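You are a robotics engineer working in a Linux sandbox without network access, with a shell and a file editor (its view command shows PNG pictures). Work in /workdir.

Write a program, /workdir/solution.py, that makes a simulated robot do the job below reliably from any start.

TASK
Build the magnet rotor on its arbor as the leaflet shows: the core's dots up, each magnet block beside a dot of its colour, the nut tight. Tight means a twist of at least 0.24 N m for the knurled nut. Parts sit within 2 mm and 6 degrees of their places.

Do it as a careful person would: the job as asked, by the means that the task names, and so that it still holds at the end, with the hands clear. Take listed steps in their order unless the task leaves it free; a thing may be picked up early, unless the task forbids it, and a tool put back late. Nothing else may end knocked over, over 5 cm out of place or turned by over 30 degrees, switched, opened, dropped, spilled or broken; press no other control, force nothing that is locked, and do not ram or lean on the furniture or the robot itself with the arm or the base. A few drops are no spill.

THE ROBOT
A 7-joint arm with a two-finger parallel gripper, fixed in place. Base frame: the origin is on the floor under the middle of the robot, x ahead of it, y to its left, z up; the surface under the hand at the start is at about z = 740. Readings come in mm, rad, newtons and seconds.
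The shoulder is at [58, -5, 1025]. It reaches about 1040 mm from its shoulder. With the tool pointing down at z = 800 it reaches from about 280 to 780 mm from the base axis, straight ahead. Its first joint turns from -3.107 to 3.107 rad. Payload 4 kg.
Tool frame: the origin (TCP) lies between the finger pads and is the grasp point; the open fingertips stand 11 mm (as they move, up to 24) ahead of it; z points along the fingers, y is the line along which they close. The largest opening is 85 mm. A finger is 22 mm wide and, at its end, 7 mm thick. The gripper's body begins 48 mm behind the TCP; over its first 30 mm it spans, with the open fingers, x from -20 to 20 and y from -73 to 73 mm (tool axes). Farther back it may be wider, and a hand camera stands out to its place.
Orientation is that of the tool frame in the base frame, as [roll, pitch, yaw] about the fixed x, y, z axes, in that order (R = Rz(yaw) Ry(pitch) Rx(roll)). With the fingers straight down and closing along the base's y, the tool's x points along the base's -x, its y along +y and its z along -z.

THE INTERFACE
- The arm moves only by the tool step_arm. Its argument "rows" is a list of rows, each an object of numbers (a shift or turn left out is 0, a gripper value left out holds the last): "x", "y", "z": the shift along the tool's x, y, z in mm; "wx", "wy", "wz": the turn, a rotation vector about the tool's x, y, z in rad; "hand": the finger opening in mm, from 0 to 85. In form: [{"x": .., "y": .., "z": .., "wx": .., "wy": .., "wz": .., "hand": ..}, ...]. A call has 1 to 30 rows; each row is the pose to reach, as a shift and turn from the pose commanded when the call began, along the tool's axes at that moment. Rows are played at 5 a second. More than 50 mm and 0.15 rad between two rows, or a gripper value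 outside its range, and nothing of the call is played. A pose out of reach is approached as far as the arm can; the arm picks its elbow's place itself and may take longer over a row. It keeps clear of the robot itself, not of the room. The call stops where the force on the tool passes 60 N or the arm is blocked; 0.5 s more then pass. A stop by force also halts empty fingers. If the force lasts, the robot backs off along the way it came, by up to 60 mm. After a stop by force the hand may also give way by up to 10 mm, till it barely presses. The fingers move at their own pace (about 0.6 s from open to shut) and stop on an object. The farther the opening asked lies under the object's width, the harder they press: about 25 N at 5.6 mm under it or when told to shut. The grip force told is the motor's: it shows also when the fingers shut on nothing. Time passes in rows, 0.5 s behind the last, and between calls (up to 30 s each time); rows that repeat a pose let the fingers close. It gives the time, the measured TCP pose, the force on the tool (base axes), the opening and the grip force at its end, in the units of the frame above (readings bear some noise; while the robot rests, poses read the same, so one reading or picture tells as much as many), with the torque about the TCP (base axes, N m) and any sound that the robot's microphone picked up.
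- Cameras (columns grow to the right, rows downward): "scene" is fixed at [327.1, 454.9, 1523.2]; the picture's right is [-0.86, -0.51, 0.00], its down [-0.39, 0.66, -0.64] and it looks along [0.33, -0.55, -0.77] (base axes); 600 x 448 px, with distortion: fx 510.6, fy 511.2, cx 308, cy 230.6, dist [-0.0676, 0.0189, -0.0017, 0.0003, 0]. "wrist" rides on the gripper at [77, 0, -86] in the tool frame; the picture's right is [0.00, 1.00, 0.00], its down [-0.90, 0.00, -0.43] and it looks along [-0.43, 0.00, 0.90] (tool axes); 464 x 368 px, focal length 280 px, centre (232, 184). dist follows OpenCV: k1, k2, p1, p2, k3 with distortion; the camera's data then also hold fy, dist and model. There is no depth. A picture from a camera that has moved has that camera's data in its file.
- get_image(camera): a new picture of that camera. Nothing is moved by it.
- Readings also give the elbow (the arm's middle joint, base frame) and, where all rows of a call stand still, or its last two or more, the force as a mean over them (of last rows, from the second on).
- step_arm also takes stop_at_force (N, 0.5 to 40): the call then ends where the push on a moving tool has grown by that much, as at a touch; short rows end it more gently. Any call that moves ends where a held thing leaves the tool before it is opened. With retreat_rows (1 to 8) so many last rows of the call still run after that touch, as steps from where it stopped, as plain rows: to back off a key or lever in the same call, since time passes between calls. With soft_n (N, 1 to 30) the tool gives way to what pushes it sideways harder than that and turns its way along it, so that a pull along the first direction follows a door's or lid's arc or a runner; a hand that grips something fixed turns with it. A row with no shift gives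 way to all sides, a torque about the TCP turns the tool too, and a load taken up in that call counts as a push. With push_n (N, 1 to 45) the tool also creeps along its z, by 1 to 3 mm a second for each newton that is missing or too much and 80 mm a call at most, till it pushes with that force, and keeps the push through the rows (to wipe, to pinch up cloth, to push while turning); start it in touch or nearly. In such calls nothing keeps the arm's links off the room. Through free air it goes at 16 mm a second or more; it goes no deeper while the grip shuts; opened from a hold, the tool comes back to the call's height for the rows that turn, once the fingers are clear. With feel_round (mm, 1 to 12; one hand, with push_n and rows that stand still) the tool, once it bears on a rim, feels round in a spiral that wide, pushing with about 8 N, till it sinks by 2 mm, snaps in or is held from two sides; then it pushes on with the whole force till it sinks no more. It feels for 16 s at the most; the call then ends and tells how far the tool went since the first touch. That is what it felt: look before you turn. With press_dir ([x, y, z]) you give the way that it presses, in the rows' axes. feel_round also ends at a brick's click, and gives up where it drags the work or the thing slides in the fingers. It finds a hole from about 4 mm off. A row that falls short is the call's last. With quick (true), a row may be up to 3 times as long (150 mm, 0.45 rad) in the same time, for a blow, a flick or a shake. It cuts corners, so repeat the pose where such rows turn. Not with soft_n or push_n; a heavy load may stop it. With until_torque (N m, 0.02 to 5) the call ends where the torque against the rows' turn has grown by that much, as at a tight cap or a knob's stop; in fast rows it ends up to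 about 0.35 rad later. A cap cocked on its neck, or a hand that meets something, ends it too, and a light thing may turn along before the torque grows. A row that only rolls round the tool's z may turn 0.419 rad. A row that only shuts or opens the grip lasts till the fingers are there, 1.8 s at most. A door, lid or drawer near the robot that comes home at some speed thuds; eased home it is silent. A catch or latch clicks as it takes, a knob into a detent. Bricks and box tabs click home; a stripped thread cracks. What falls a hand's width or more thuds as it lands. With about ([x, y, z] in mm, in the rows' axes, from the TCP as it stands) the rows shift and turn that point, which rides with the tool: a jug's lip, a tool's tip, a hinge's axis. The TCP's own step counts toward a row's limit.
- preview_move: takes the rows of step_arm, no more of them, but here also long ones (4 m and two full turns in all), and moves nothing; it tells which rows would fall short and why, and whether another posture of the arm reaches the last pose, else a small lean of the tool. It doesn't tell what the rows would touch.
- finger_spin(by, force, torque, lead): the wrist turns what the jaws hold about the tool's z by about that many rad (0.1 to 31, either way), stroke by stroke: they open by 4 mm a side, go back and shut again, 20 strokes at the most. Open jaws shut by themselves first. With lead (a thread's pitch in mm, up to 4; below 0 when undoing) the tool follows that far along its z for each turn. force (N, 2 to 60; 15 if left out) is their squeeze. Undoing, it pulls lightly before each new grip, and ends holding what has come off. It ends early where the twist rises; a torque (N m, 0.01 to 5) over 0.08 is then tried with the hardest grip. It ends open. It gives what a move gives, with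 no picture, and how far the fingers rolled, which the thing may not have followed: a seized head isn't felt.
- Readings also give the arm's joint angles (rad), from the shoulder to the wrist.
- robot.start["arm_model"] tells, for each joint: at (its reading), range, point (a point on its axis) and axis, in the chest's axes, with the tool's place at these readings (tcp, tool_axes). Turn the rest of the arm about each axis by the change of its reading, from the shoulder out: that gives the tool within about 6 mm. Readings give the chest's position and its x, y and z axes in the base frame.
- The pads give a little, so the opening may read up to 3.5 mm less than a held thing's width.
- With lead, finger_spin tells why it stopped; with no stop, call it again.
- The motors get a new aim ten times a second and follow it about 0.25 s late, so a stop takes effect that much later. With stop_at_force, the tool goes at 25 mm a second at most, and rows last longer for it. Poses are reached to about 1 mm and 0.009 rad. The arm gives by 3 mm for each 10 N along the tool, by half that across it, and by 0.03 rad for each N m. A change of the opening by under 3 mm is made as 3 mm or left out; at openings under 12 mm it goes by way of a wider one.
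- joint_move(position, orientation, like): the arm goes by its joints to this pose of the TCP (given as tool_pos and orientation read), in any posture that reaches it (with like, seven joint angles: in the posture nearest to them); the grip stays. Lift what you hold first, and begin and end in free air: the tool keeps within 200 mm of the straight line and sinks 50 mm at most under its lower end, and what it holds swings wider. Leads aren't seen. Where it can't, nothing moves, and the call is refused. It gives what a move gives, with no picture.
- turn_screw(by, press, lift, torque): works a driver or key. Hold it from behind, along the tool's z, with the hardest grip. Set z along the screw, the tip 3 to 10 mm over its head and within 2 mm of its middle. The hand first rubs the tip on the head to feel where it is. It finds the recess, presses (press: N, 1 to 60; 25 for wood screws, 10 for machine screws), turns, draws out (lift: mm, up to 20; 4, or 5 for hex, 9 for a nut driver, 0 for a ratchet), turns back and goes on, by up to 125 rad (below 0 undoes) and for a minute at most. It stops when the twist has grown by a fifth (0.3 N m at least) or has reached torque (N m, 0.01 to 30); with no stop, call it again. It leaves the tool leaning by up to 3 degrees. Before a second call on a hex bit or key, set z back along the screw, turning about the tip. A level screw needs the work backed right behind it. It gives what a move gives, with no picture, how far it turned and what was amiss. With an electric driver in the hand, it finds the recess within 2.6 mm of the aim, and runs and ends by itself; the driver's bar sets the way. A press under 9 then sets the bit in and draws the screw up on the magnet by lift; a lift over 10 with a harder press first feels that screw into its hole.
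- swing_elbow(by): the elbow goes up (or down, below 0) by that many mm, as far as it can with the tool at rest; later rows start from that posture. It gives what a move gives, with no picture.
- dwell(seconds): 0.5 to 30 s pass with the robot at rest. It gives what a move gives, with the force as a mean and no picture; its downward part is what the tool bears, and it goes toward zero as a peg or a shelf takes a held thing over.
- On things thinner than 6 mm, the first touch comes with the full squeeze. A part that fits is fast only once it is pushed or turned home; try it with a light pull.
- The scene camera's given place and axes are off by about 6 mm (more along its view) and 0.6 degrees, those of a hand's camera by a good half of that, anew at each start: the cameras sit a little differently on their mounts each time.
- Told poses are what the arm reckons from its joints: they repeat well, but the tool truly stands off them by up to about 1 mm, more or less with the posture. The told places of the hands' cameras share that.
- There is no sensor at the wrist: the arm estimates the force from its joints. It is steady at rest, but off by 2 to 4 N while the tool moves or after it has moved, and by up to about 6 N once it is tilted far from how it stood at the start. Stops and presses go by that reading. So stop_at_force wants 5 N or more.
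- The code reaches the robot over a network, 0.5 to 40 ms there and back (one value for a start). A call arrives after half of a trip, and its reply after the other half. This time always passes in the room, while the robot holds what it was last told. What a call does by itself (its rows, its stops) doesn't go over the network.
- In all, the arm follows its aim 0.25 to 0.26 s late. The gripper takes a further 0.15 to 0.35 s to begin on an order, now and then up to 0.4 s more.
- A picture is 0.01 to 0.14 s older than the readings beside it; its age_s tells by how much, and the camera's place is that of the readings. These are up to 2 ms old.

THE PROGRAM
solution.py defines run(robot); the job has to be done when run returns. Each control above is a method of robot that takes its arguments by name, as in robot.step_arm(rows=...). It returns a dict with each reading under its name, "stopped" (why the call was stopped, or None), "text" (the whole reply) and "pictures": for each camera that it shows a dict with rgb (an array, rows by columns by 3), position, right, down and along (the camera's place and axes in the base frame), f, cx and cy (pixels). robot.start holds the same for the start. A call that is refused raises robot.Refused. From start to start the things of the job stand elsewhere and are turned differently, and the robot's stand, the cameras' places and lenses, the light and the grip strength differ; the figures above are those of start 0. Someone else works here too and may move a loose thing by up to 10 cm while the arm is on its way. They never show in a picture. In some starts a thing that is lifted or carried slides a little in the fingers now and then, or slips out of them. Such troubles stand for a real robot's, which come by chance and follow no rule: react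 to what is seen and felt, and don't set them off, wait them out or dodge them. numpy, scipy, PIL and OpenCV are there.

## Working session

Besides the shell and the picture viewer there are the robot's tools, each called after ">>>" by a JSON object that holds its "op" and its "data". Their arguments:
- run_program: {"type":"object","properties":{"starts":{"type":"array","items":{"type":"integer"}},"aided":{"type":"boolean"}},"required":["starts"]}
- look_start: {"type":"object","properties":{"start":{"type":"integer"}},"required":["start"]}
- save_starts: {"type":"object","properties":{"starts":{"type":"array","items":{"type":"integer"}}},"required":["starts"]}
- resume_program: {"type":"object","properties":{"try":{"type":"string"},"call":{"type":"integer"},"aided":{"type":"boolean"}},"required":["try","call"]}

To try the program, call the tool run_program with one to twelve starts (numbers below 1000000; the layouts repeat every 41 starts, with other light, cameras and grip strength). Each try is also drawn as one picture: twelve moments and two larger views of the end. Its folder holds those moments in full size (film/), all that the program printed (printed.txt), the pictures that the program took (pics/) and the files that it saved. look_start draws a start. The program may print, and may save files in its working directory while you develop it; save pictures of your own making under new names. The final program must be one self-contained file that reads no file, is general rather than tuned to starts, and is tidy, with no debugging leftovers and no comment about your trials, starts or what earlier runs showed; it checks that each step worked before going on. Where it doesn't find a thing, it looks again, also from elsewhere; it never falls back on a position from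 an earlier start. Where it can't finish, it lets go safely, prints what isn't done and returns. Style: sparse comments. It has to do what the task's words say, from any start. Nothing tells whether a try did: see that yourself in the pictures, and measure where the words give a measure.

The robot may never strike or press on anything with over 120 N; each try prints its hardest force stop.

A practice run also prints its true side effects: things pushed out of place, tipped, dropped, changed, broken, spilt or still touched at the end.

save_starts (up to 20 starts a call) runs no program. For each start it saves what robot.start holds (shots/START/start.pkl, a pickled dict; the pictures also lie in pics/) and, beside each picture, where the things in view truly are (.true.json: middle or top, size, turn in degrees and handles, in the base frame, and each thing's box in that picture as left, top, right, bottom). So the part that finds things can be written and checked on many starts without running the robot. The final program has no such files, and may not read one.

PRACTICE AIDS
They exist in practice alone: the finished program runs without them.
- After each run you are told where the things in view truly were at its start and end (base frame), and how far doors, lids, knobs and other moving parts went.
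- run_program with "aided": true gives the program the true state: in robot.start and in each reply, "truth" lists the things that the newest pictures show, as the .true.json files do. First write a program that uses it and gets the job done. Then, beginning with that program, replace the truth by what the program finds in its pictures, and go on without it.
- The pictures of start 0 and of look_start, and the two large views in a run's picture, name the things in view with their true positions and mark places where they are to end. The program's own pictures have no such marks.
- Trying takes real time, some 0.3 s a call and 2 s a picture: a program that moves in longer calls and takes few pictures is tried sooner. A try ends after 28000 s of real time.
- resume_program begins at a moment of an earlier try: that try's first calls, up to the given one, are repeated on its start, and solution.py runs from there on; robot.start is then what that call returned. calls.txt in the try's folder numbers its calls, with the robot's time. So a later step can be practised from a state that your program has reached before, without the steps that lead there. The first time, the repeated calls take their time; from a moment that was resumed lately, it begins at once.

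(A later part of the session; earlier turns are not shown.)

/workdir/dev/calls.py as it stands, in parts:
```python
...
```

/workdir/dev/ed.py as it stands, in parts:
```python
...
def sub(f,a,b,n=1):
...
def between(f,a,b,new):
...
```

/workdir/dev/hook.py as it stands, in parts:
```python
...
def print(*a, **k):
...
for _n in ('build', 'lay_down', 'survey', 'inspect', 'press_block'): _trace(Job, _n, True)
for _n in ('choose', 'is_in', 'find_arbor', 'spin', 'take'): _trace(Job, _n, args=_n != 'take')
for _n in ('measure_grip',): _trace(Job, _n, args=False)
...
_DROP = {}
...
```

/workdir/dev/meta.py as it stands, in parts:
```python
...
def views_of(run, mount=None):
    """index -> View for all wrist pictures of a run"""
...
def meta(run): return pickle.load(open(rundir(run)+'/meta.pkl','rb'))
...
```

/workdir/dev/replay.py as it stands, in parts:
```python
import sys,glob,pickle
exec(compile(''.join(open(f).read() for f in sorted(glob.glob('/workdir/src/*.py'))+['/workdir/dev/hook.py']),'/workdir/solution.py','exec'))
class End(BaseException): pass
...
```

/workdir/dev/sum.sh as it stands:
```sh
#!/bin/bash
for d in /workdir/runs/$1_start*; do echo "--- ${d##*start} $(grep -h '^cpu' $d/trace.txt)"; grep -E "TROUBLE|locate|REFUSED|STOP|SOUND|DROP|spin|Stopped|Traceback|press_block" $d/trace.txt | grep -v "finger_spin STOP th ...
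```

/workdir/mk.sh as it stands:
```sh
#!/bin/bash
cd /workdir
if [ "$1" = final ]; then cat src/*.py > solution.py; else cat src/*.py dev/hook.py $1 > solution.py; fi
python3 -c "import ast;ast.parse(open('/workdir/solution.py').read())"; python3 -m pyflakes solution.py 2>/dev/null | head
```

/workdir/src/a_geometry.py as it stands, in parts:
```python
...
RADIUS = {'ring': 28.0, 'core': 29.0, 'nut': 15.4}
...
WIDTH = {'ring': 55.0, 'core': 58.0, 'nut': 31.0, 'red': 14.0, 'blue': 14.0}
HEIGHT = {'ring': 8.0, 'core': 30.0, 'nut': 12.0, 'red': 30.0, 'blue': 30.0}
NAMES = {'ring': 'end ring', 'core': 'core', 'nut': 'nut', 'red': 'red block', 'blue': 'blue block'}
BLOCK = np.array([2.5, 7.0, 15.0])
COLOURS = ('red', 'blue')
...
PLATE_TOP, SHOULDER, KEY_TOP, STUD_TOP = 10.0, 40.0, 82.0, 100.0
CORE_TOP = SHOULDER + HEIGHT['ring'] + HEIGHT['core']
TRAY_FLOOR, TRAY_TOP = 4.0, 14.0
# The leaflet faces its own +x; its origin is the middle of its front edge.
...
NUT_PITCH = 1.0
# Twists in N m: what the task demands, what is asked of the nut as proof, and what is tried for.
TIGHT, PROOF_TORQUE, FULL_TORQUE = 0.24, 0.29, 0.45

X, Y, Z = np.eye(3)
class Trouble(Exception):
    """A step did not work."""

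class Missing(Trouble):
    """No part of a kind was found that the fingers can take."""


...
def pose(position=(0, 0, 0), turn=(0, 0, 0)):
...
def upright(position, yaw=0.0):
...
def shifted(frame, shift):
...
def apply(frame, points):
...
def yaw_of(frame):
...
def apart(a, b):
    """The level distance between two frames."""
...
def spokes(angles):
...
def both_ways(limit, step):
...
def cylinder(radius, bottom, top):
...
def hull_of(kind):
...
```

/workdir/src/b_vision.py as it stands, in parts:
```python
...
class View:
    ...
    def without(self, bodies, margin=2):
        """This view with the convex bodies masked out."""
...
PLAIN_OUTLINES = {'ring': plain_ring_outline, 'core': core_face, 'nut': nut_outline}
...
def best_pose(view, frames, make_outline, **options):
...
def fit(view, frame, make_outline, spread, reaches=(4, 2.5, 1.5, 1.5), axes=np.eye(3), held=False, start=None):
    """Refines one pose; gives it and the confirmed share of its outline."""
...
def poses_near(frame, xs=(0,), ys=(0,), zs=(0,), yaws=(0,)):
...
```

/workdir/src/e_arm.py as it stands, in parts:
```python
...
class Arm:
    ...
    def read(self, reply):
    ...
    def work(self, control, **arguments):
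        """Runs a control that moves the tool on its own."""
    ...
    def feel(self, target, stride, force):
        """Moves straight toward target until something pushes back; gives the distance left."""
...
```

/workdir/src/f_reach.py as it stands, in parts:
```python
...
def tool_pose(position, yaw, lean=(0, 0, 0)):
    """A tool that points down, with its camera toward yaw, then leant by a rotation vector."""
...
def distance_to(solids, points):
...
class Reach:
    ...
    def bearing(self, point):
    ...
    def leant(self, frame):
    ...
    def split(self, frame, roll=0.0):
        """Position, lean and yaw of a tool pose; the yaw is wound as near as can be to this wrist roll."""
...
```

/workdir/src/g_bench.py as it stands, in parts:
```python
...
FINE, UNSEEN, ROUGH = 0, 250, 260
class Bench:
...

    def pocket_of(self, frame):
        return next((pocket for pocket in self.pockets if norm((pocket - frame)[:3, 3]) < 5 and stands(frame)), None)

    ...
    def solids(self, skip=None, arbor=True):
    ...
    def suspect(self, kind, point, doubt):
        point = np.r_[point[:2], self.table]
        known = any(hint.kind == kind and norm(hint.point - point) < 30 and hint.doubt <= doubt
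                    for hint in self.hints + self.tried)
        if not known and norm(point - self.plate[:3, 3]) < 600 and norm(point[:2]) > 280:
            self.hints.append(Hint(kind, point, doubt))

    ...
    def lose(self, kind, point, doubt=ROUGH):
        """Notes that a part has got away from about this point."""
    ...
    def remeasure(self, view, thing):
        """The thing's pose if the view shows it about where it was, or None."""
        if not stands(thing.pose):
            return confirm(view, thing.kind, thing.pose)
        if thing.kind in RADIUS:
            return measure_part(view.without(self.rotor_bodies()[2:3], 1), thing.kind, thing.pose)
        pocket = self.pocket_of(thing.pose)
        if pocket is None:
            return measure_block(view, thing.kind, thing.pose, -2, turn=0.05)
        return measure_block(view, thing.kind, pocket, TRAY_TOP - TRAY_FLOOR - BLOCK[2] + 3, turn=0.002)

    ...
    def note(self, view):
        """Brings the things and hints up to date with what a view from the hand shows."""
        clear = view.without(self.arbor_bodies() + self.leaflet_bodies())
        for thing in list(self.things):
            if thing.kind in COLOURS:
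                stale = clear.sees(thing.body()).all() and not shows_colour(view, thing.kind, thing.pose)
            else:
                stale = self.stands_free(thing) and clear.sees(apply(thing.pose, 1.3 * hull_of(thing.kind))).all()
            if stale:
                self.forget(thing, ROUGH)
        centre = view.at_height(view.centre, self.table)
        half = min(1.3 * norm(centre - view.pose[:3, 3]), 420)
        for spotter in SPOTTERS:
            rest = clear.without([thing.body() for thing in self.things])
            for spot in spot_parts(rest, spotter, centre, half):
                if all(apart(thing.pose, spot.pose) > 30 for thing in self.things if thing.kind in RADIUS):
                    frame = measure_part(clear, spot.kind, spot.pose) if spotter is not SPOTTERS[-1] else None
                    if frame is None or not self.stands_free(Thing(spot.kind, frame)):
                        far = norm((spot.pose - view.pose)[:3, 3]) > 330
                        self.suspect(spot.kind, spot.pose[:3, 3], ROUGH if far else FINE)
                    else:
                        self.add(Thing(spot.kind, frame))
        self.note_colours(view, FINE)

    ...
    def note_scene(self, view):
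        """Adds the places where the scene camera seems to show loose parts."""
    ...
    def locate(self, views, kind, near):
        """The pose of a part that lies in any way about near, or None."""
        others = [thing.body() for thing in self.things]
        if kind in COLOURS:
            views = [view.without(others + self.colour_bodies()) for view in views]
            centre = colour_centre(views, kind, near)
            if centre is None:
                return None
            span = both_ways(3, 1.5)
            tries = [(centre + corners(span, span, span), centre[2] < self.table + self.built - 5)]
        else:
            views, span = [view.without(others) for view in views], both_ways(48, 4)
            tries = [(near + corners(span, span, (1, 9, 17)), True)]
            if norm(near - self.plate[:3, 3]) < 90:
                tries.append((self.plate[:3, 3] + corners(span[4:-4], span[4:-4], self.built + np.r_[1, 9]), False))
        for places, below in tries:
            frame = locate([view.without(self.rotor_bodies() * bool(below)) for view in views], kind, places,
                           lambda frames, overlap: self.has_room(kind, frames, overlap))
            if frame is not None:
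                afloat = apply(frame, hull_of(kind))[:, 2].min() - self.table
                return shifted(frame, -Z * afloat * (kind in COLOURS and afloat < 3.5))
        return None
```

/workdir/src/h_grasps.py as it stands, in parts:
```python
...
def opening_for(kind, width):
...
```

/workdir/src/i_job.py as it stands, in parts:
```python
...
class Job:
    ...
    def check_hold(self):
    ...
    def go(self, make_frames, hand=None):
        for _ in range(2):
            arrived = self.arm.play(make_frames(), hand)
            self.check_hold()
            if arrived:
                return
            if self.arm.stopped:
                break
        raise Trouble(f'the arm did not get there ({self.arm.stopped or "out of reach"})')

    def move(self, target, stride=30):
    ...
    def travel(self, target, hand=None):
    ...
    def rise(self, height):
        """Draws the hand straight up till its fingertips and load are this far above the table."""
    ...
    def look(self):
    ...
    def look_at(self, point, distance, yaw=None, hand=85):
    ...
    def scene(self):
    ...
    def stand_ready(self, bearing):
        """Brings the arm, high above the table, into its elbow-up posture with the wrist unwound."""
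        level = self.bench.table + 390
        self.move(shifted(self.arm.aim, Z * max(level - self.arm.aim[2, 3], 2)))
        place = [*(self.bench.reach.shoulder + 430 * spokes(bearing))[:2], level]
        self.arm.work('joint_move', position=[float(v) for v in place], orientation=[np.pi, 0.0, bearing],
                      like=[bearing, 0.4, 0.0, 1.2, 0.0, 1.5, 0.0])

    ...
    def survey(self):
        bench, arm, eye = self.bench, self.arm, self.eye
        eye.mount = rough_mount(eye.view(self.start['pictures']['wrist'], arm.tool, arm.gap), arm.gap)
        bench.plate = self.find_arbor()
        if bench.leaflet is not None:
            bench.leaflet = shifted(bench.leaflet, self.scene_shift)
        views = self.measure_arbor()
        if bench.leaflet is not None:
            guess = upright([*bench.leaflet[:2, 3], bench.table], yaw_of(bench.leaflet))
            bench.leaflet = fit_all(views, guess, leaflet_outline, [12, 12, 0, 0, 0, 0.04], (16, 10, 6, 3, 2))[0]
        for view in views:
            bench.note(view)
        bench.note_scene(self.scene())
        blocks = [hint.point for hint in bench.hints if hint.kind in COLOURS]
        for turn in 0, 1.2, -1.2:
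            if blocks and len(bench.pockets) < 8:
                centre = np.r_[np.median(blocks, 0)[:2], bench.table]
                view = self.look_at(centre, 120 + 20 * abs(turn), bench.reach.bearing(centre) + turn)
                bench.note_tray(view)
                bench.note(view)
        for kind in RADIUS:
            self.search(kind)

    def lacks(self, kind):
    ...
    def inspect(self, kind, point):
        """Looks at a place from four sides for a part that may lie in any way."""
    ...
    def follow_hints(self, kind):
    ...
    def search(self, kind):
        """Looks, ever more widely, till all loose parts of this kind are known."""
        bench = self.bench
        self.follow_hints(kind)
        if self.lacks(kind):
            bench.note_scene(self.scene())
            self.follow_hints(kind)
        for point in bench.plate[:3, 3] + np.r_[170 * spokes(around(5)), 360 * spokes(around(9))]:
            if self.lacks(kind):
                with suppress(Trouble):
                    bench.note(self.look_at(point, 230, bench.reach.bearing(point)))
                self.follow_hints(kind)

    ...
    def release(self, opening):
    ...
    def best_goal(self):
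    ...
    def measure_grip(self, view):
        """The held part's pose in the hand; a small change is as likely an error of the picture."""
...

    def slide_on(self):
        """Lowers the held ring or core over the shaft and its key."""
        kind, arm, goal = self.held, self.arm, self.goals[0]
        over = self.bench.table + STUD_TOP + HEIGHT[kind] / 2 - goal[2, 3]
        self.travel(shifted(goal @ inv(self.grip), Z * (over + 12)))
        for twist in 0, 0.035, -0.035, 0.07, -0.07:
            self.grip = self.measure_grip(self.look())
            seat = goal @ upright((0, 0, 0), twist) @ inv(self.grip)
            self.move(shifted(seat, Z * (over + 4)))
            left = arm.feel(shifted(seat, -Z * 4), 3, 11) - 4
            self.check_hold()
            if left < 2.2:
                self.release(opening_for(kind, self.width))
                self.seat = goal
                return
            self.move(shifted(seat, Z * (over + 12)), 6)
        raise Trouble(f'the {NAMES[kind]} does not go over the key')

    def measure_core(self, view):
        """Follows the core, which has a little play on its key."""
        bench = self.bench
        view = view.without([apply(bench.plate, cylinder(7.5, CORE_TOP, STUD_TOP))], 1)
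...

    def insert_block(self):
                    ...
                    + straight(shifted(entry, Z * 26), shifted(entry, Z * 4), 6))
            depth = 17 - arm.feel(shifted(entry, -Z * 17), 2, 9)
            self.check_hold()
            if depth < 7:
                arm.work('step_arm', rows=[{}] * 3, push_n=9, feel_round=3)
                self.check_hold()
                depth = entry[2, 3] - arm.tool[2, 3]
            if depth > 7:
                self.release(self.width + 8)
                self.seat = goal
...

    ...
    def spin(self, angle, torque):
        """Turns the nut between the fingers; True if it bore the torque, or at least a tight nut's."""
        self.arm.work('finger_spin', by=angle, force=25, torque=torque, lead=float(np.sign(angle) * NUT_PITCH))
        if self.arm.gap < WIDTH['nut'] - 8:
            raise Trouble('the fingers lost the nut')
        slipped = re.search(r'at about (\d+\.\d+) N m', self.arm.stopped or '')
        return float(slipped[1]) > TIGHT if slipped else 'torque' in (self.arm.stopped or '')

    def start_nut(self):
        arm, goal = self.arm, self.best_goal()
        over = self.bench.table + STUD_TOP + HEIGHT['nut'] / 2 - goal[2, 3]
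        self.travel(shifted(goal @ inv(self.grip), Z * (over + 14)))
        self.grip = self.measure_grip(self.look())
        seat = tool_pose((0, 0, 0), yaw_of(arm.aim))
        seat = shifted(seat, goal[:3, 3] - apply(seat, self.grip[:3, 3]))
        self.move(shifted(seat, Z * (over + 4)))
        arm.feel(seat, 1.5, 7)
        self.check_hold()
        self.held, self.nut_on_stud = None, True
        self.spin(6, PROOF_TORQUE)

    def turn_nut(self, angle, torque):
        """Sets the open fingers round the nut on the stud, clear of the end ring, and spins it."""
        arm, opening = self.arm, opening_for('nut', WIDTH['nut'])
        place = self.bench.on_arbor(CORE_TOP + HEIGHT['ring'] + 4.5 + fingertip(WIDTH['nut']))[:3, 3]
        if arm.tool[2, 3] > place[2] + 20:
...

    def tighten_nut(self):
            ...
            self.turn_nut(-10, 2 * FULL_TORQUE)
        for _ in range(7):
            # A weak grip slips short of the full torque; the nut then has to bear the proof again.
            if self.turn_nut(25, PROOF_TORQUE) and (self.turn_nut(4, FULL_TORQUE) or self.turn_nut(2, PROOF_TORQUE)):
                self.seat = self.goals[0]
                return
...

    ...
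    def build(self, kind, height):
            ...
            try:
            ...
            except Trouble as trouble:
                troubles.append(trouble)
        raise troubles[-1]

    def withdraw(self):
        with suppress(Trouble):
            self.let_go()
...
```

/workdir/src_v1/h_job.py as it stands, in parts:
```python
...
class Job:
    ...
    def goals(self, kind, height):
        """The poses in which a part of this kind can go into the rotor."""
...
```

```bash
cd /workdir && cp -r src src_v2 && cd dev && cat > /tmp/e.py <<'E'
import sys; sys.path.insert(0,'/workdir/dev')
from ed import *
sub('a', "TRAY_FLOOR, TRAY_TOP = 4.0, 14.0", "TRAY_FLOOR, TRAY_TOP = 4.0, 12.0")
sub('a', '''# Twists in N m: what the task demands, what is asked of the nut as proof, and what is tried for.
TIGHT, PROOF_TORQUE, FULL_TORQUE = 0.24, 0.29, 0.45
''', '''# Twists in N m: just over what the task demands, what the nut is run down with, and what is tried for.
TIGHT, SEATING_TORQUE, FULL_TORQUE = 0.25, 0.29, 0.45
''')
sub('a', '''class Missing(Trouble):''', '''class Stuck(Trouble):
    """The arm did not get where it was sent."""


class Missing(Trouble):''')
sub('g', "TRAY_TOP - TRAY_FLOOR - BLOCK[2] + 3, turn=0.002)", "TRAY_TOP - TRAY_FLOOR - BLOCK[2] + 5, turn=0.002)")
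sub('g', '''    def pocket_of(self, frame):''', '''    def in_range(self, point):
        return norm((point - self.plate[:3, 3])[:2]) < 600 and norm(point[:2]) > 280

    def pocket_of(self, frame):''')
sub('g', "        if not known and norm(point - self.plate[:3, 3]) < 600 and norm(point[:2]) > 280:", "        if not known and self.in_range(point):")
sub('g', '''                if all(apart(thing.pose, spot.pose) > 30 for thing in self.things if thing.kind in RADIUS):
''', '''                known = any(apart(thing.pose, spot.pose) < 30 for thing in self.things if thing.kind in RADIUS)
                if not known and self.in_range(spot.pose[:3, 3]):
''')
sub('g', '''                afloat = apply(frame, hull_of(kind))[:, 2].min() - self.table
                return shifted(frame, -Z * afloat * (kind in COLOURS and afloat < 3.5))
        return None
''', '''                return self.settled(kind, frame) if kind in COLOURS else frame
        return None

    def settled(self, kind, frame):
        """A block's pose laid flat, and onto what is under it, where it is nearly so."""
        up = frame[2, :3]
        if abs(up[2]) < 0.06 and np.abs(up).max() > 0.98:
            frame = frame @ pose(turn=np.cross(np.round(up), up))
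        plumb = frame[:3, 3] - np.outer(np.arange(0, 20, 0.2), Z)
        floor = plumb[distance_to(self.solids(), plumb) < 0, 2].max(initial=self.table)
        afloat = min(apply(frame, hull_of(kind))[:, 2].min() - np.array([self.table, floor]), key=abs)
        return shifted(frame, -Z * afloat * (afloat < 3.5))
''')
sub('i', "raise Trouble(f'the arm did not get there", "raise Stuck(f'the arm did not get there")
sub('i', '''        self.move(shifted(self.arm.aim, Z * max(level - self.arm.aim[2, 3], 2)))
''', '''        self.move(self.bench.reach.leant(shifted(self.arm.aim, Z * max(level - self.arm.aim[2, 3], 2))))
''')
sub('i', '''            if self.lacks(kind):
                with suppress(Trouble):
                    bench.note(self.look_at(point, 230''', '''            if self.lacks(kind) and bench.in_range(point):
                with suppress(Trouble):
                    bench.note(self.look_at(point, 230''')
between('i', "    def slide_on(self):", "    def measure_core(self, view):", '''    def take_aim(self):
        """Measures the held part and, as the arm errs differently in each posture, the arbor anew."""
        bench, view = self.bench, self.look()
        self.grip = self.measure_grip(view)
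        view = view.without([apply(bench.plate, cylinder(32, PLATE_TOP, STUD_TOP))])
        plate, share = fit(view, bench.plate, plate_outline, [2, 2, 0, 0, 0, 0], (3, 2, 1.5, 1.5))
        correction = pose(0.7 * (plate - bench.plate)[:3, 3] * (share > 0.6))
        bench.plate, self.goals = correction @ bench.plate, correction @ self.goals

    def sink(self, target, stride, force, slack):
        """Lowers the held part, feeling round for the way in if need be; True if it gets this near to target."""
        left = self.arm.feel(target, stride, force)
        self.check_hold()
        if left > slack:
            self.arm.work('step_arm', rows=[{}] * 3, push_n=max(force, 9), feel_round=3)
            self.check_hold()
            left = self.arm.tool[2, 3] - target[2, 3]
        return left < slack

    def slide_on(self):
        """Lowers the held ring or core over the shaft and its key."""
        kind = self.held
        over = self.bench.table + STUD_TOP + HEIGHT[kind] / 2 - self.goals[0][2, 3]
        self.travel(shifted(self.goals[0] @ inv(self.grip), Z * (over + 12)))
        for twist in 0, 0.035, -0.035, 0.07, -0.07:
            self.take_aim()
            seat = self.goals[0] @ upright((0, 0, 0), twist) @ inv(self.grip)
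            self.move(shifted(seat, Z * (over + 4)))
            if self.sink(shifted(seat, -Z * 4), 3, 11, 6.2):
                self.release(opening_for(kind, self.width))
                self.seat = self.goals[0]
                return
            self.rise(STUD_TOP + 12)
        raise Trouble(f'the {NAMES[kind]} does not go over the key')

''')
sub('i', '''            depth = 17 - arm.feel(shifted(entry, -Z * 17), 2, 9)
            self.check_hold()
            if depth < 7:
                arm.work('step_arm', rows=[{}] * 3, push_n=9, feel_round=3)
                self.check_hold()
                depth = entry[2, 3] - arm.tool[2, 3]
            if depth > 7:
''', '''            if self.sink(shifted(entry, -Z * 17), 2, 9, 10):
''')
sub('i', '''        if self.arm.gap < WIDTH['nut'] - 8:
            raise Trouble''', '''        if self.arm.gap < WIDTH['nut'] - 8:
            self.bench.lose('nut', self.arm.tool[:3, 3], FINE)
            raise Trouble''')
sub('i', "float(slipped[1]) > TIGHT if", "float(slipped[1]) >= TIGHT if")
between('i', "    def start_nut(self):", "    def turn_nut(self, angle, torque):", '''    def start_nut(self):
        goal = self.best_goal()
        over = self.bench.table + STUD_TOP + HEIGHT['nut'] / 2 - goal[2, 3]
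        self.travel(shifted(goal @ inv(self.grip), Z * (over + 14)))
        for slack in 8.5, 8.5, 10.5:
            self.take_aim()
            seat = tool_pose((0, 0, 0), yaw_of(self.arm.aim))
            seat = shifted(seat, self.goals[0][:3, 3] - apply(seat, self.grip[:3, 3]))
            self.move(shifted(seat, Z * (over + 4)))
            if self.sink(seat, 1.5, 7, slack):
                self.held, self.nut_on_stud = None, True
                self.spin(6, SEATING_TORQUE)
                return
            self.rise(STUD_TOP + 14)
        raise Trouble('the nut does not go onto the stud')

''')
sub('i', '''        for _ in range(7):
            # A weak grip slips short of the full torque; the nut then has to bear the proof again.
            if self.turn_nut(25, PROOF_TORQUE) and (self.turn_nut(4, FULL_TORQUE) or self.turn_nut(2, PROOF_TORQUE)):
''', '''        for torque in [SEATING_TORQUE] * 4 + [TIGHT] * 3:
            # A weak grip slips short of the full torque; the nut then has to bear a tight nut's once more.
            if self.turn_nut(25, torque) and (self.turn_nut(4, FULL_TORQUE) or self.turn_nut(3, TIGHT)):
''')
sub('i', '''                troubles.append(trouble)
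''', '''                troubles.append(trouble)
                if isinstance(trouble, Stuck) and not self.held and self.arm.squeeze < 3:
                    with suppress(Trouble):
                        self.stand_ready(self.bench.reach.bearing(self.bench.plate[:3, 3]))
''')
E
cat ed.py; python3 /tmp/e.py; cd /workdir; ./mk.sh; diff <(cat src_v2/*.py) <(cat src/*.py) | grep -c '^[<>]'; grep -n PROOF src/*
```

```text
import glob
def sub(f,a,b,n=1):
    f=glob.glob(f'/workdir/src/{f}_*.py')[0] if len(f)==1 else f
    s=open(f).read(); assert s.count(a)>=1,(f,a); assert n==0 or s.count(a)==n,(f,a,s.count(a)); open(f,'w').write(s.replace(a,b))
def between(f,a,b,new):
    f=glob.glob(f'/workdir/src/{f}_*.py')[0] if len(f)==1 else f
    s=open(f).read(); i=s.index(a); j=s.index(b,i+1) if b else len(s); open(f,'w').write(s[:i]+new+s[j:])
117
```

```bash
cd /workdir/dev && cat > /tmp/e.py <<'E'
import sys; sys.path.insert(0,'/workdir/dev')
from ed import *
sub('i', "self.bench.lose('nut', self.arm.tool[:3, 3], FINE)", "self.bench.lose('nut', self.arm.tool[:3, 3])")
sub('i', '''            bench.note_scene(self.scene())
            self.follow_hints(kind)
        for point''', '''            bench.note_scene(self.scene())
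            self.follow_hints(kind)
        if self.lacks(kind):
            with suppress(Trouble):
                self.inspect(kind, bench.plate[:3, 3])
        for point''')
E
python3 /tmp/e.py; cat locset.py; cat > /tmp/t4.py <<'E'
import sys; sys.path.insert(0,'/workdir/dev')
from locset import *
E
cd /workdir; cat > /tmp/off1.py <<'E'

# test of the fallback: the arbor is believed 1.6 mm off and is not measured anew
_sv = Job.survey
def _survey(self):
    _sv(self)
    if abs(self.bench.plate[0, 3] - 150) > 50 and abs(self.bench.plate[1, 3] - 50) > 20 and abs(self.bench.plate[1, 3] - 150) > 20:
        a = _DROP['rng'].uniform(0, 6.3)
        self.bench.plate = shifted(self.bench.plate, 1.7 * spokes(a)); print('DROP offset', 1.7 * spokes(a))
        Job.take_aim = lambda self: setattr(self, 'grip', self.measure_grip(self.look()))
Job.survey = _survey
E
sed -i "s/'find_arbor', 'spin', 'take')/'find_arbor', 'spin', 'take', 'sink')/; s/args=_n != 'take')/args=_n not in ('take', 'sink'))/" dev/hook.py; ./mk.sh /tmp/off1.py; cd dev; python3 locset.py 020_start1006 | cut -c1-170
```

```text
from lib import *
from logs import rundir
def load_loc(f):
    b,vs,kind,near,truth=pickle.load(open(f,'rb'))
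    log=pickle.load(open(f.rsplit('/',1)[0]+'/log.pkl','rb'))
    B=Bench(log[0][2]); r=B.reach; B.__dict__.update(b); B.reach=r; B.things=[Thing(k,p) for k,p in b['things']]
    views=[]
    for d in vs:
        v=View.__new__(View); v.__dict__.update(d); v.rgb=v.rgb.astype(np.float32); v.open=v.open.astype(np.float32); v.frame=v.frame.astype(np.float32); views.append(v)
    return B,views,kind,near,truth
def one(f):
    B,views,kind,near,truth=load_loc(f); t=time.time(); fr=B.locate(views,kind,near); t=time.time()-t
    name={'ring':'end ring','core':'rotor core','nut':'knurled nut'}.get(kind,'magnet block')
    ref=near if fr is None else fr[:3,3]
    T=sorted([x for x in truth if x['name']==name],key=lambda x:norm(np.array(x['centre'])-ref))[:1]
    s=f.split('/runs/')[1][:-4].replace('_start',':').replace('/loc_','#')+f' {kind} {t:.0f}s '
    if T: s+=f"true {T[0]['centre']} t{T[0]['tilt']} "
    if fr is None: return s+f'NONE near {near[:2].round()}'
    e=norm(np.array(T[0]['centre'])-ref) if T else 99
    return s+f"err {e:.1f} tilt {np.degrees(tilt_of(fr)):.0f}"+(' <<<<' if e>3.5 else '')
if __name__=='__main__':
    from multiprocessing import Pool
    fs=[f for a in sys.argv[1:] for f in sorted(glob.glob(f'/workdir/runs/{a}*/loc_*.pkl'))]
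    with Pool(4) as p:
        for s in p.imap(one,fs): print(s)
020:1006#159 blue 11s true [637.0, 325.0, 754.0] t90 err 0.8 tilt 90
020:1006#175 blue 11s true [640.0, 319.0, 754.0] t90 err 0.6 tilt 90
020:1006#191 blue 11s true [646.0, 305.0, 754.0] t90 err 0.6 tilt 90
020:1006#207 blue 11s true [650.0, 302.0, 754.0] t90 err 0.6 tilt 90
020:1006#223 blue 12s true [646.0, 307.0, 754.0] t90 err 0.8 tilt 90
020:1006#239 blue 12s true [641.0, 313.0, 754.0] t90 err 0.7 tilt 90
020:1006#255 blue 12s true [647.0, 306.0, 754.0] t90 err 0.6 tilt 90
020:1006#271 blue 10s true [646.0, 309.0, 754.0] t90 err 0.8 tilt 90
020:1006#287 blue 11s true [655.0, 299.0, 754.0] t90 err 0.6 tilt 90
020:1006#304 blue 11s true [660.0, 294.0, 754.0] t90 err 0.8 tilt 90
020:1006#320 blue 10s true [676.0, 282.0, 749.0] t71 err 2.0 tilt 73
020:1006#347 blue 10s true [676.0, 282.0, 749.0] t71 err 0.4 tilt 72
```

>>> {"op": "run_program", "data": {"starts": [1009,1006,1002,1012,1004], "aided": true}}

```text
start 1009: the program ran to its end; ended at 561 s after 215 calls; force stops 0; side effects: none; picture: runs/021_start1009/film.png
truly, at the start (base frame, mm): rotor core middle [204.0, -693.0, 755.0], turned -146.0 degrees; end ring middle [-54.0, -451.0, 744.0], turned 26.0 degrees; end ring middle [-7.0, -589.0, 744.0], turned -121.0 degrees; magnet block middle [417.0, -555.0, 759.0], turned -90.0 degrees; magnet block middle [417.0, -605.0, 759.0], turned -90.0 degrees; magnet block middle [372.0, -555.0, 759.0], turned -90.0 degrees; magnet block middle [372.0, -605.0, 759.0], turned -90.0 degrees; magnet block middle [327.0, -555.0, 759.0], turned -90.0 degrees; magnet block middle [327.0, -605.0, 759.0], turned -90.0 degrees; magnet block middle [282.0, -555.0, 759.0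], turned -90.0 degrees; magnet block middle [282.0, -605.0, 759.0], turned -90.0 degrees; knurled nut middle [-21.0, -702.0, 746.0], turned -45.0 degrees
truly, at the end (base frame, mm): rotor core middle [150.0, -590.0, 803.0], turned 91.0 degrees; end ring middle [150.0, -590.0, 822.0], turned 89.0 degrees; end ring middle [150.0, -590.0, 784.0], turned 91.0 degrees; knurled nut middle [150.0, -590.0, 832.0], turned -56.0 degrees; leaflet middle [129.0, -891.0, 873.0], turned 174.0 degrees
The rotor is built and its nut is tight.
cpu 11 calls 216 pics 56

start 1006: the program ran to its end; ended at 640 s after 302 calls; force stops 0; side effects: none; picture: runs/021_start1006/film.png
truly, at the start (base frame, mm): rotor core middle [758.0, -36.0, 755.0], turned -107.0 degrees; end ring middle [648.0, 11.0, 744.0], turned -138.0 degrees; end ring middle [400.0, -54.0, 744.0], turned 82.0 degrees; magnet block middle [605.0, 418.0, 759.0], turned 0.0 degrees; magnet block middle [655.0, 418.0, 759.0], turned 0.0 degrees; magnet block middle [605.0, 373.0, 759.0], turned 0.0 degrees; magnet block middle [655.0, 373.0, 759.0], turned 0.0 degrees; magnet block middle [605.0, 328.0, 759.0], turned 0.0 degrees; magnet block middle [655.0, 328.0, 759.0], turned 0.0 degrees; magnet block middle [605.0, 283.0, 759.0], turned 0.0 degrees; magnet block middle [655.0, 283.0, 759.0], turned 0.0 degrees; knurled nut middle [845.0, -52.0, 746.0], turned 69.0 degrees
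truly, at the end (base frame, mm): rotor core middle [640.0, 150.0, 803.0], turned -180.0 degrees; end ring middle [640.0, 150.0, 784.0], turned 180.0 degrees; end ring middle [640.0, 150.0, 822.0], turned 179.0 degrees; knurled nut middle [640.0, 150.0, 832.0], turned 46.0 degrees; leaflet middle [903.0, 239.0, 873.0], turned -81.0 degrees
The rotor is built and its nut is tight.
cpu 20 calls 303 pics 84

start 1002: the program ran to its end; ended at 541 s after 206 calls; force stops 0; side effects: none; picture: runs/021_start1002/film.png
truly, at the start (base frame, mm): rotor core middle [711.0, -93.0, 755.0], turned -125.0 degrees; end ring middle [509.0, 89.0, 744.0], turned -21.0 degrees; end ring middle [435.0, -98.0, 744.0], turned 85.0 degrees; magnet block middle [605.0, 317.0, 759.0], turned 0.0 degrees; magnet block middle [655.0, 317.0, 759.0], turned 0.0 degrees; magnet block middle [605.0, 272.0, 759.0], turned 0.0 degrees; magnet block middle [655.0, 272.0, 759.0], turned 0.0 degrees; magnet block middle [605.0, 227.0, 759.0], turned 0.0 degrees; magnet block middle [655.0, 227.0, 759.0], turned 0.0 degrees; magnet block middle [605.0, 182.0, 759.0], turned 0.0 degrees; magnet block middle [655.0, 182.0, 759.0], turned 0.0 degrees; knurled nut middle [735.0, -200.0, 746.0], turned 51.0 degrees
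truly, at the end (base frame, mm): rotor core middle [640.0, 50.0, 803.0], turned 180.0 degrees; end ring middle [640.0, 50.0, 784.0], turned -179.0 degrees; end ring middle [640.0, 50.0, 822.0], turned 180.0 degrees; knurled nut middle [640.0, 50.0, 832.0], turned 63.0 degrees; leaflet middle [918.0, 31.0, 873.0], turned -97.0 degrees
The rotor is built and its nut is tight.
cpu 11 calls 207 pics 55

start 1012: the program ran to its end; ended at 527 s after 224 calls; force stops 0; side effects: none; picture: runs/021_start1012/film.png
truly, at the start (base frame, mm): rotor core middle [746.0, -45.0, 755.0], turned 75.0 degrees; end ring middle [496.0, 90.0, 744.0], turned 65.0 degrees; end ring middle [559.0, -171.0, 744.0], turned 172.0 degrees; magnet block middle [605.0, 318.0, 759.0], turned 0.0 degrees; magnet block middle [655.0, 318.0, 759.0], turned 0.0 degrees; magnet block middle [605.0, 273.0, 759.0], turned 0.0 degrees; magnet block middle [655.0, 273.0, 759.0], turned 0.0 degrees; magnet block middle [605.0, 228.0, 759.0], turned 0.0 degrees; magnet block middle [655.0, 228.0, 759.0], turned 0.0 degrees; magnet block middle [605.0, 183.0, 759.0], turned 0.0 degrees; magnet block middle [655.0, 183.0, 759.0], turned 0.0 degrees; knurled nut middle [795.0, -196.0, 746.0], turned -179.0 degrees
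truly, at the end (base frame, mm): rotor core middle [640.0, 50.0, 803.0], turned -180.0 degrees; end ring middle [640.0, 50.0, 784.0], turned -180.0 degrees; end ring middle [640.0, 50.0, 822.0], turned 179.0 degrees; knurled nut middle [640.0, 50.0, 832.0], turned 169.0 degrees; leaflet middle [931.0, 109.0, 873.0], turned -83.0 degrees
The rotor is built and its nut is tight.
cpu 12 calls 225 pics 60

start 1004: the program ran to its end; ended at 217 s after 92 calls; force stops 0; side effects: none; picture: runs/021_start1004/film.png
truly, at the start (base frame, mm): rotor core middle [548.0, -464.0, 755.0], turned 150.0 degrees; end ring middle [708.0, -367.0, 744.0], turned -138.0 degrees; end ring middle [513.0, -147.0, 744.0], turned -177.0 degrees; magnet block middle [605.0, 17.0, 759.0], turned 0.0 degrees; magnet block middle [655.0, 17.0, 759.0], turned 0.0 degrees; magnet block middle [605.0, -28.0, 759.0], turned 0.0 degrees; magnet block middle [655.0, -28.0, 759.0], turned 0.0 degrees; magnet block middle [605.0, -73.0, 759.0], turned 0.0 degrees; magnet block middle [655.0, -73.0, 759.0], turned 0.0 degrees; magnet block middle [605.0, -118.0, 759.0], turned 0.0 degrees; magnet block middle [655.0, -118.0, 759.0], turned 0.0 degrees; knurled nut middle [742.0, -494.0, 746.0], turned 77.0 degrees
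truly, at the end (base frame, mm): rotor core middle [548.0, -464.0, 755.0], turned 150.0 degrees; end ring middle [641.0, -251.0, 825.0], turned 66.0 degrees; end ring middle [513.0, -147.0, 744.0], turned -177.0 degrees; magnet block middle [605.0, 17.0, 759.0], turned 0.0 degrees; magnet block middle [655.0, 17.0, 759.0], turned 0.0 degrees; magnet block middle [605.0, -28.0, 759.0], turned 0.0 degrees; magnet block middle [655.0, -28.0, 759.0], turned 0.0 degrees; magnet block middle [605.0, -73.0, 759.0], turned 0.0 degrees; magnet block middle [655.0, -73.0, 759.0], turned 0.0 degrees; magnet block middle [605.0, -118.0, 759.0], turned 0.0 degrees; magnet block middle [655.0, -118.0, 759.0], turned 0.0 degrees; knurled nut middle [742.0, -494.0, 746.0], turned 77.0 degrees; leaflet middle [937.0, -277.0, 873.0], turned -80.0 degrees
DROP offset [ 0.96 -1.4   0.  ]
Stopped: there is no place to lay the end ring down. Not done: end ring, core, red block, red block, red block, red block, blue block, blue block, blue block, blue block, end ring, nut.
cpu 9 calls 93 pics 25
```

```bash
cd /workdir && dev/sum.sh 021 | uniq -f2 | head -120
```

```text
--- 1002 cpu 11 calls 207 pics 55
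 #198 477s spin 25 0.29 -> True
 #202 537s spin 3 0.25 -> True
--- 1004 cpu 9 calls 93 pics 25
DROP offset [ 0.96 -1.4 0. ]
 #38 felt round [640.7, -250.2, 802.1] 55.0
 #65 felt round [640.3, -251.6, 843.3] 56.6
!! #89 209s plan_rest TROUBLE there is no place to lay the end ring down
Stopped: there is no place to lay the end ring down. Not done: end ring, core, red block, red block, red block, red block, blue block, blue block, blu
!! #89 209s plan_rest TROUBLE there is no place to lay the end ring down
--- 1006 cpu 20 calls 303 pics 84
 #85 SLIP [627.2, 221.1, 836.1] 0.0
 #101 148s locate -> <[603.9 232.9 742.5] y-82.4 t90.0>
 #109 SLIP [573.3, 159.7, 821.6] 0.0
 #125 181s locate -> <[562.6 196.3 742.5] y2.9 t90.0>
 #261 SLIP [759.8, -50.3, 784.4] 0.0
 #273 SLIP [690.9, 62.5, 804.5] 0.0
 #289 felt round [639.1, 149.8, 858.8] 31.6
 #296 622s spin 25 0.29 -> True
 #298 635s spin 4 0.45 -> True
--- 1009 cpu 11 calls 216 pics 56
== #62 124s press_block 2.00
 #80 felt round [142.4, -569.4, 843.0] 14.1
 #111 felt round [168.9, -582.1, 842.5] 14.1
 #142 felt round [157.9, -570.0, 842.5] 14.1
 #209 544s spin 25 0.29 -> True
 #211 557s spin 4 0.45 -> True
--- 1012 cpu 12 calls 225 pics 60
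 #155 felt round [647.0, 69.7, 841.9] 14.0
 #218 508s spin 25 0.29 -> True
 #220 521s spin 4 0.45 -> True
```

```bash
cd /workdir && sed -n '10,200p' runs/021_start1004/trace.txt | cut -c1-170 | head -75; cd dev; python3 calls.py 21:1004 24 48 | cut -c1-210
```

```text
DROP offset [ 0.96 -1.4   0.  ]
== #15 30s build ring 44.00
   #15 30s choose ring -> stage1 ring<[ 708.  -366.6  743.6] y-135.7 t0.0> grasp<[ 709.5 -367.7  762.7] y-35.7 t6.9> w55.0 
   #17 34s remeasure  -> <[ 708.  -367.4  743.9] y-140.7 t0.1>
   #19 37s feel  -> -0.20
   #20 37s confirm  -> <[ 707.9 -367.4  744.3] y-139.5 t0.2>
   #22 40s take  -> True
== #22 40s lay_down 
   #22 40s plan_rest  -> <[ 641.1 -391.6  744.2] y-121.5 t0.0>
   #24 46s feel  -> 24.09
   #26 49s choose ring -> stage0 ring<[ 641.1 -391.6  744.2] y-121.5 t0.0> grasp<[ 641.1 -391.6  762.1] y58.5 t0.0> w55.0 
   #28 53s remeasure  -> <[ 641.1 -391.7  744.5] y-120.0 t0.1>
   #30 56s feel  -> -0.02
   #31 56s confirm  -> <[ 641.  -392.   744.6] y-119.6 t0.2>
   #33 59s take  -> True
   #35 62s measure_held  -> <[-1.3 -0.  19.1] y179.2 t0.8>
   #35 62s measure_grip  -> <[-1.3 -0.  19.1] y179.2 t0.8>
   #37 66s feel  -> 47.32
   #38 step_arm STOP stopped in row 3: it sank and bears again, or is held from two sides; the commanded pose is now the measured one [640.7, -250.2, 802.1] 55.0
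   #38 70s sink  -> True
   #42 75s measure_on_shaft  -> <[ 640.9 -250.3  787.7] y-179.9 t0.2>
   #44 78s measure_on_shaft  -> <[ 641.1 -251.2  789. ] y-179.9 t0.2>
   #44 78s is_in ring 44.00 -> False
   #44 78s choose ring -> stage0 ring<[ 641.1 -251.2  789. ] y78.1 t0.0> grasp<[ 641.1 -251.2  806.9] y-101.9 t0.0> w55.0 
   #46 80s remeasure  -> <[ 639.9 -251.1  786.3] y175.6 t0.1>
   #46 80s take  -> False
   #46 80s choose ring -> stage0 ring<[ 639.9 -251.1  786.3] y175.6 t0.1> grasp<[ 639.9 -251.1  804.2] y-4.4 t0.0> w55.0 
   #48 84s remeasure  -> <[ 641.3 -250.2  786.3] y-18.4 t0.1>
   #48 84s take  -> False
   #48 84s choose ring -> stage0 ring<[ 641.3 -250.2  786.3] y-18.4 t0.1> grasp<[ 641.3 -250.2  804.2] y31.6 t0.0> w55.0 
   #50 86s remeasure  -> <[ 640.8 -250.1  785.4] y-102.2 t0.1>
   #50 86s take  -> False
   #50 86s choose ring -> stage0 ring<[ 640.8 -250.1  785.4] y-102.2 t0.1> grasp<[ 640.8 -250.1  803.3] y77.8 t0.0> w55.0 
   #52 89s remeasure  -> <[ 640.4 -250.1  785. ] y-55.3 t0.2>
   #52 89s take  -> False
   #52 89s choose ring -> stage0 ring<[ 640.4 -250.1  785. ] y-55.3 t0.2> grasp<[ 640.4 -250.1  802.9] y74.7 t0.0> w55.0 
   #54 90s remeasure  -> <[ 640.3 -250.   785. ] y-58.2 t0.3>
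   #56 93s feel  -> -0.35
   #57 93s confirm  -> <[ 640.4 -249.9  784.9] y-58.5 t0.4>
   #60 98s take  -> True
   #62 102s measure_held  -> <[-0.   0.  18.1] y130.5 t0.3>
   #62 102s measure_grip  -> <[-0.   0.  18.1] y130.5 t0.3>
   #64 106s feel  -> 45.35
   #65 step_arm STOP stopped in row 3: it sank and bears again, or is held from two sides; the commanded pose is now the measured one [640.3, -251.6, 843.3] 56.6
   #65 115s sink  -> False
   #67 116s measure_held  -> <[-0.1 -0.1 17.2] y127.6 t18.7>
   #67 116s measure_grip  -> <[-0.1 -0.1 17.2] y127.6 t18.7>
   #69 120s feel  -> 48.84
   #70 137s sink  -> False
   #73 140s measure_held  -> <[-0.6  0.  17.3] y126.8 t27.7>
   #73 140s measure_grip  -> <[-0.6  0.  17.3] y126.8 t27.7>
   #75 144s feel  -> 44.72
   #76 161s sink  -> False
   #79 163s measure_held  -> <[-1.9 -0.1 16.3] y126.6 t28.1>
   #79 163s measure_grip  -> <[-1.9 -0.1 16.3] y126.6 t28.1>
   #81 167s feel  -> 43.73
   #82 184s sink  -> False
   #85 187s measure_held  -> <[-4.1 -0.1 14. ] y126.2 t28.8>
   #85 187s measure_grip  -> <[-4.1 -0.1 14. ] y126.2 t28.8>
   #87 191s feel  -> 43.36
   #88 208s sink  -> False
== #89 209s lay_down 
!! #89 209s plan_rest  TROUBLE there is no place to lay the end ring down
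== #89 209s lay_down 
!! #89 209s plan_rest  TROUBLE there is no place to lay the end ring down
== #89 209s lay_down 
!! #89 209s plan_rest  TROUBLE there is no place to lay the end ring down
== #89 209s lay_down 
!! #89 209s plan_rest  TROUBLE there is no place to lay the end ring down
== #89 209s lay_down 
!! #89 209s plan_rest  TROUBLE there is no place to lay the end ring down
== #89 209s lay_down 
!! #89 209s plan_rest  TROUBLE there is no place to lay the end ring down
== #89 209s lay_down 
!! #89 209s plan_rest  TROUBLE there is no place to lay the end ring down
24 step_arm 28 {'stop_at_force': 6} 46.2 [643.3, -393.0, 763.1] [ 3.14 -0.12 -0.4 ] gap 56.2 27.4 F [-0.7, 0.3, 1.5] q [-0.6  1.1 -0.   0.9 -0.   1.   0.2] stopped in row 15: the force on the tool changed b
25 step_arm 1  47.4 [642.3, -392.6, 763.2] [ 3.14 -0.12 -0.4 ] gap 72.5 0.0 F [-0.2, -0.2, 1.4] q [-0.6  1.1 -0.   0.9 -0.   1.   0.2] 
26 step_arm 6  49.1 [642.8, -392.6, 809.2] [ 3.14 -0.12 -0.4 ] gap 72.5 0.0 F [0.1, -0.6, 0.9] q [-0.6  1.1 -0.   0.9 -0.   1.1  0.2] 
27 step_arm 14  52.7 [641.0, -391.1, 818.7] [-3.14  0.    1.02] gap 72.5 0.2 F [-0.2, -0.3, 0.3] q [-0.6  1.2 -0.2  0.5  0.2  1.4  1.6] 
29 step_arm 3  53.9 [640.6, -391.6, 785.6] [-3.14  0.    1.04] gap 72.5 0.0 F [-0.2, -0.3, 1.2] q [-0.6  1.2 -0.2  0.6  0.2  1.3  1.6] 
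30 step_arm 6 {'stop_at_force': 9} 55.7 [641.0, -391.5, 762.4] [-3.14  0.    1.04] gap 72.5 0.1 F [0.2, 0.2, 0.7] q [-0.7  1.3 -0.2  0.6  0.2  1.3  1.6] 
32 step_arm 1  57.4 [641.1, -391.5, 762.7] [-3.14  0.    1.05] gap 55.0 27.6 F [0.1, 1.0, 0.5] q [-0.7  1.3 -0.2  0.6  0.2  1.3  1.6] 
33 step_arm 5  58.9 [641.5, -391.4, 778.4] [-3.14  0.    1.05] gap 55.0 27.4 F [-0.2, -0.4, -1.6] q [-0.6  1.2 -0.2  0.6  0.2  1.3  1.6] 
34 step_arm 13  62.1 [641.4, -251.3, 874.4] [3.14 0.   0.  ] gap 55.0 27.8 F [0.4, -1.0, -0.5] q [-0.4  0.9 -0.   1.   0.   1.3  0.4] 
36 step_arm 2  63.1 [641.4, -251.4, 867.8] [ 3.14 -0.02 -0.01] gap 55.0 27.4 F [0.5, -0.6, -1.0] q [-0.4  0.9 -0.   1.   0.   1.2  0.4] 
37 step_arm 24 {'stop_at_force': 11} 65.8 [641.5, -250.9, 846.7] [ 3.14 -0.01 -0.01] gap 55.0 27.5 F [-1.6, 0.0, -0.2] q [-0.4  0.9 -0.   1.   0.   1.2  0.4] stopped in row 11: the force on the tool changed b
38 step_arm 3 {'push_n': 11, 'feel_round': 3} 70.5 [640.7, -250.2, 802.1] [ 3.14 -0.02 -0.01] gap 55.0 28.0 F [0.1, 0.5, 1.2] q [-0.4  1.  -0.   1.1  0.   1.1  0.4] stopped in row 3: it sank and bears again, or
39 step_arm 1  71.8 [640.7, -250.1, 802.0] [ 3.14 -0.02 -0.01] gap 71.4 0.0 F [0.4, 0.4, 1.0] q [-0.4  1.  -0.   1.1  0.   1.1  0.4] 
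40 step_arm 8  74.0 [640.9, -250.4, 868.3] [ 3.14 -0.02 -0.01] gap 71.4 0.1 F [-1.0, 0.9, 0.1] q [-0.4  0.9 -0.   1.   0.   1.2  0.4] 
41 step_arm 3  75.1 [629.0, -251.8, 903.8] [ 3.14 -0.   -0.01] gap 71.4 0.1 F [-1.3, 0.6, 1.1] q [-0.4  0.9 -0.   1.   0.   1.3  0.4] 
43 step_arm 9  77.6 [634.5, -240.7, 903.3] [-3.14 -0.   -1.01] gap 71.4 0.1 F [-0.3, 0.4, 0.7] q [-0.3  0.9  0.2  1.  -0.1  1.3 -0.5] 
45 step_arm 8  80.0 [640.5, -251.3, 836.5] [-3.14  0.   -1.78] gap 71.4 0.1 F [1.0, -1.0, 1.1] q [-0.3  1.   0.3  1.  -0.3  1.2 -1.2] 
47 step_arm 15  84.0 [640.3, -251.6, 833.8] [ 3.14  0.   -0.08] gap 71.4 0.0 F [-1.5, -0.2, 0.5] q [-0.4  1.  -0.   1.   0.   1.2  0.3] 
```

```bash
cd /workdir/dev && cat > /tmp/t5.py <<'E'
import sys; sys.path.insert(0,'/workdir/dev')
from meta import *
import re
def mos(view, kind, plate, lowest, xy):
    shape, heights = PLAIN_OUTLINES[kind], np.arange(lowest - 2, STUD_TOP + HEIGHT[kind] / 2 + 2, 0.7)
    yaws = both_ways(np.pi / 4, 0.05) if kind == 'core' else [0]
    frame, _ = best_pose(view, poses_near(plate, zs=heights, yaws=yaws), shape, width=1.5)
    frame, share = fit(view, frame, shape, [xy, xy, 4 if xy>0.4 else 2, 0.01, 0.01, 0.05 * (kind == 'core')], (3, 2, 1.5, 1.5) if xy<0.4 else (4,3,2,1.5,1.5))
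    return frame, share
R={}
for d in sorted(glob.glob('/workdir/runs/019_*')+glob.glob('/workdir/runs/02[01]_*')):
    run=d.split('/')[-1].replace('_start',':')
    mount,plate=meta(run); V,log=views_of(run); txt=open(d+'/trace.txt').read()
    for k,kind,h in re.findall(r'#(\d+) \S+ is_in (ring|core|nut) (\S+) -> True',txt):
        v=V[int(k)].without([apply(plate, cylinder(7, CORE_TOP + 20, STUD_TOP))], 1); h=float(h)
        for off in (0,1.5):
            p=shifted(plate,off*spokes(np.random.uniform(0,7)))
            for xy in 0.3,1.5:
                f,s=mos(v,kind,p,h,xy); R.setdefault((kind,h,off,xy),[]).append((f[2,3]-plate[2,3]-h,s))
for k,v in sorted(R.items()):
    v=np.array(v); print(k,len(v),'mean %.2f sd %.2f min %.1f max %.1f share min %.2f'%(v[:,0].mean(),v[:,0].std(),v[:,0].min(),v[:,0].max(),v[:,1].min()))
E
python3 /tmp/t5.py; cd ..; grep -cE "feel  -> 4[0-9]" runs/01[3-9]_*/trace.txt runs/02*/trace.txt | grep -v ":0"
```

```text
('core', 63.0, 0, 0.3) 21 mean -0.23 sd 0.47 min -1.3 max 0.6 share min 0.84
('core', 63.0, 0, 1.5) 21 mean -0.28 sd 0.46 min -1.2 max 0.4 share min 0.84
('core', 63.0, 1.5, 0.3) 21 mean -0.15 sd 0.62 min -1.9 max 1.0 share min 0.84
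('core', 63.0, 1.5, 1.5) 21 mean -0.28 sd 0.45 min -1.2 max 0.4 share min 0.85
('nut', 92.0, 0, 0.3) 20 mean -0.26 sd 0.72 min -2.1 max 1.0 share min 0.74
('nut', 92.0, 0, 1.5) 20 mean -0.43 sd 0.98 min -2.1 max 1.0 share min 0.74
('nut', 92.0, 1.5, 0.3) 20 mean -0.44 sd 1.74 min -3.6 max 2.4 share min 0.73
('nut', 92.0, 1.5, 1.5) 20 mean -0.45 sd 1.02 min -2.1 max 1.5 share min 0.77
('ring', 44.0, 0, 0.3) 21 mean 1.32 sd 0.65 min 0.1 max 2.2 share min 0.70
('ring', 44.0, 0, 1.5) 21 mean 1.86 sd 0.66 min 0.4 max 2.7 share min 0.72
('ring', 44.0, 1.5, 0.3) 21 mean 1.43 sd 1.85 min -1.5 max 4.2 share min 0.66
('ring', 44.0, 1.5, 1.5) 21 mean 1.94 sd 0.73 min 0.5 max 3.4 share min 0.72
('ring', 82.0, 0, 0.3) 21 mean 1.25 sd 0.43 min 0.5 max 2.2 share min 0.86
('ring', 82.0, 0, 1.5) 21 mean 1.68 sd 0.44 min 0.9 max 2.5 share min 0.86
('ring', 82.0, 1.5, 0.3) 21 mean 1.39 sd 1.25 min -1.2 max 2.8 share min 0.76
('ring', 82.0, 1.5, 1.5) 21 mean 1.70 sd 0.46 min 0.9 max 2.5 share min 0.86
runs/015_start6/trace.txt:2
runs/018_start30/trace.txt:2
runs/020_start1009/trace.txt:35
runs/021_start1004/trace.txt:6
```

```bash
cd /workdir; for d in 015_start6 018_start30; do grep -E -B7 -A6 -m1 "feel  -> 4[0-9]" runs/$d/trace.txt | cut -c1-150; grep -E -A3 "feel  -> 4[0-9]" runs/$d/trace.txt | tail -4| cut -c1-150; echo; done
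```

```text
   #17 32s choose ring -> stage0 ring<[ 522.3 -175.1  744.4] y-25.7 t0.0> grasp<[ 522.3 -175.1  762.3] y74.3 t0.0> w55.0 
   #19 35s remeasure  -> <[ 521.6 -175.5  744.1] y-15.3 t0.1>
   #21 38s feel  -> -0.24
   #22 38s confirm  -> <[ 521.9 -175.6  744.4] y-15.5 t0.2>
   #24 41s take  -> True
   #26 47s measure_held  -> <[-0.1  0.  18.1] y99.4 t0.4>
   #26 47s measure_grip  -> <[-0.1  0.  18.1] y99.4 t0.4>
   #28 51s feel  -> 43.34
   #30 53s measure_held  -> <[-0.   0.  17.9] y99.2 t0.9>
   #30 53s measure_grip  -> <[-0.   0.  17.9] y99.2 t0.9>
   #32 56s feel  -> 46.40
   #34 58s measure_held  -> <[-0.2  0.1 17.6] y98.5 t6.7>
   #34 58s measure_grip  -> <[-0.2  0.1 17.6] y98.5 t6.7>
   #36 64s feel  -> 3.66
   #32 56s feel  -> 46.40
   #34 58s measure_held  -> <[-0.2  0.1 17.6] y98.5 t6.7>
   #34 58s measure_grip  -> <[-0.2  0.1 17.6] y98.5 t6.7>
   #36 64s feel  -> 3.66

   #15 31s choose ring -> stage0 ring<[577.9  85.4 743.3] y-19.3 t0.0> grasp<[577.9  85.4 761.2] y140.7 t0.0> w55.0 
   #17 36s remeasure  -> <[578.1  85.1 742.9] y-18.9 t0.1>
   #19 39s feel  -> -0.20
   #20 39s confirm  -> <[577.9  85.2 743.3] y-18.7 t0.2>
   #22 43s take  -> True
   #24 48s measure_held  -> <[ 0.1  0.  16.8] y160.6 t0.2>
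   #24 48s measure_grip  -> <[ 0.1  0.  16.8] y160.6 t0.2>
   #26 52s feel  -> 44.66
   #28 54s measure_held  -> <[ 0.7  0.  16.4] y158.1 t2.5>
   #28 54s measure_grip  -> <[ 0.7  0.  16.4] y158.1 t2.5>
   #30 58s feel  -> 45.01
   #32 60s measure_held  -> <[ 2.4  0.  14.8] y156.8 t4.7>
   #32 60s measure_grip  -> <[ 2.4  0.  14.8] y156.8 t4.7>
   #34 64s feel  -> 34.47
   #30 58s feel  -> 45.01
   #32 60s measure_held  -> <[ 2.4  0.  14.8] y156.8 t4.7>
   #32 60s measure_grip  -> <[ 2.4  0.  14.8] y156.8 t4.7>
   #34 64s feel  -> 34.47
```

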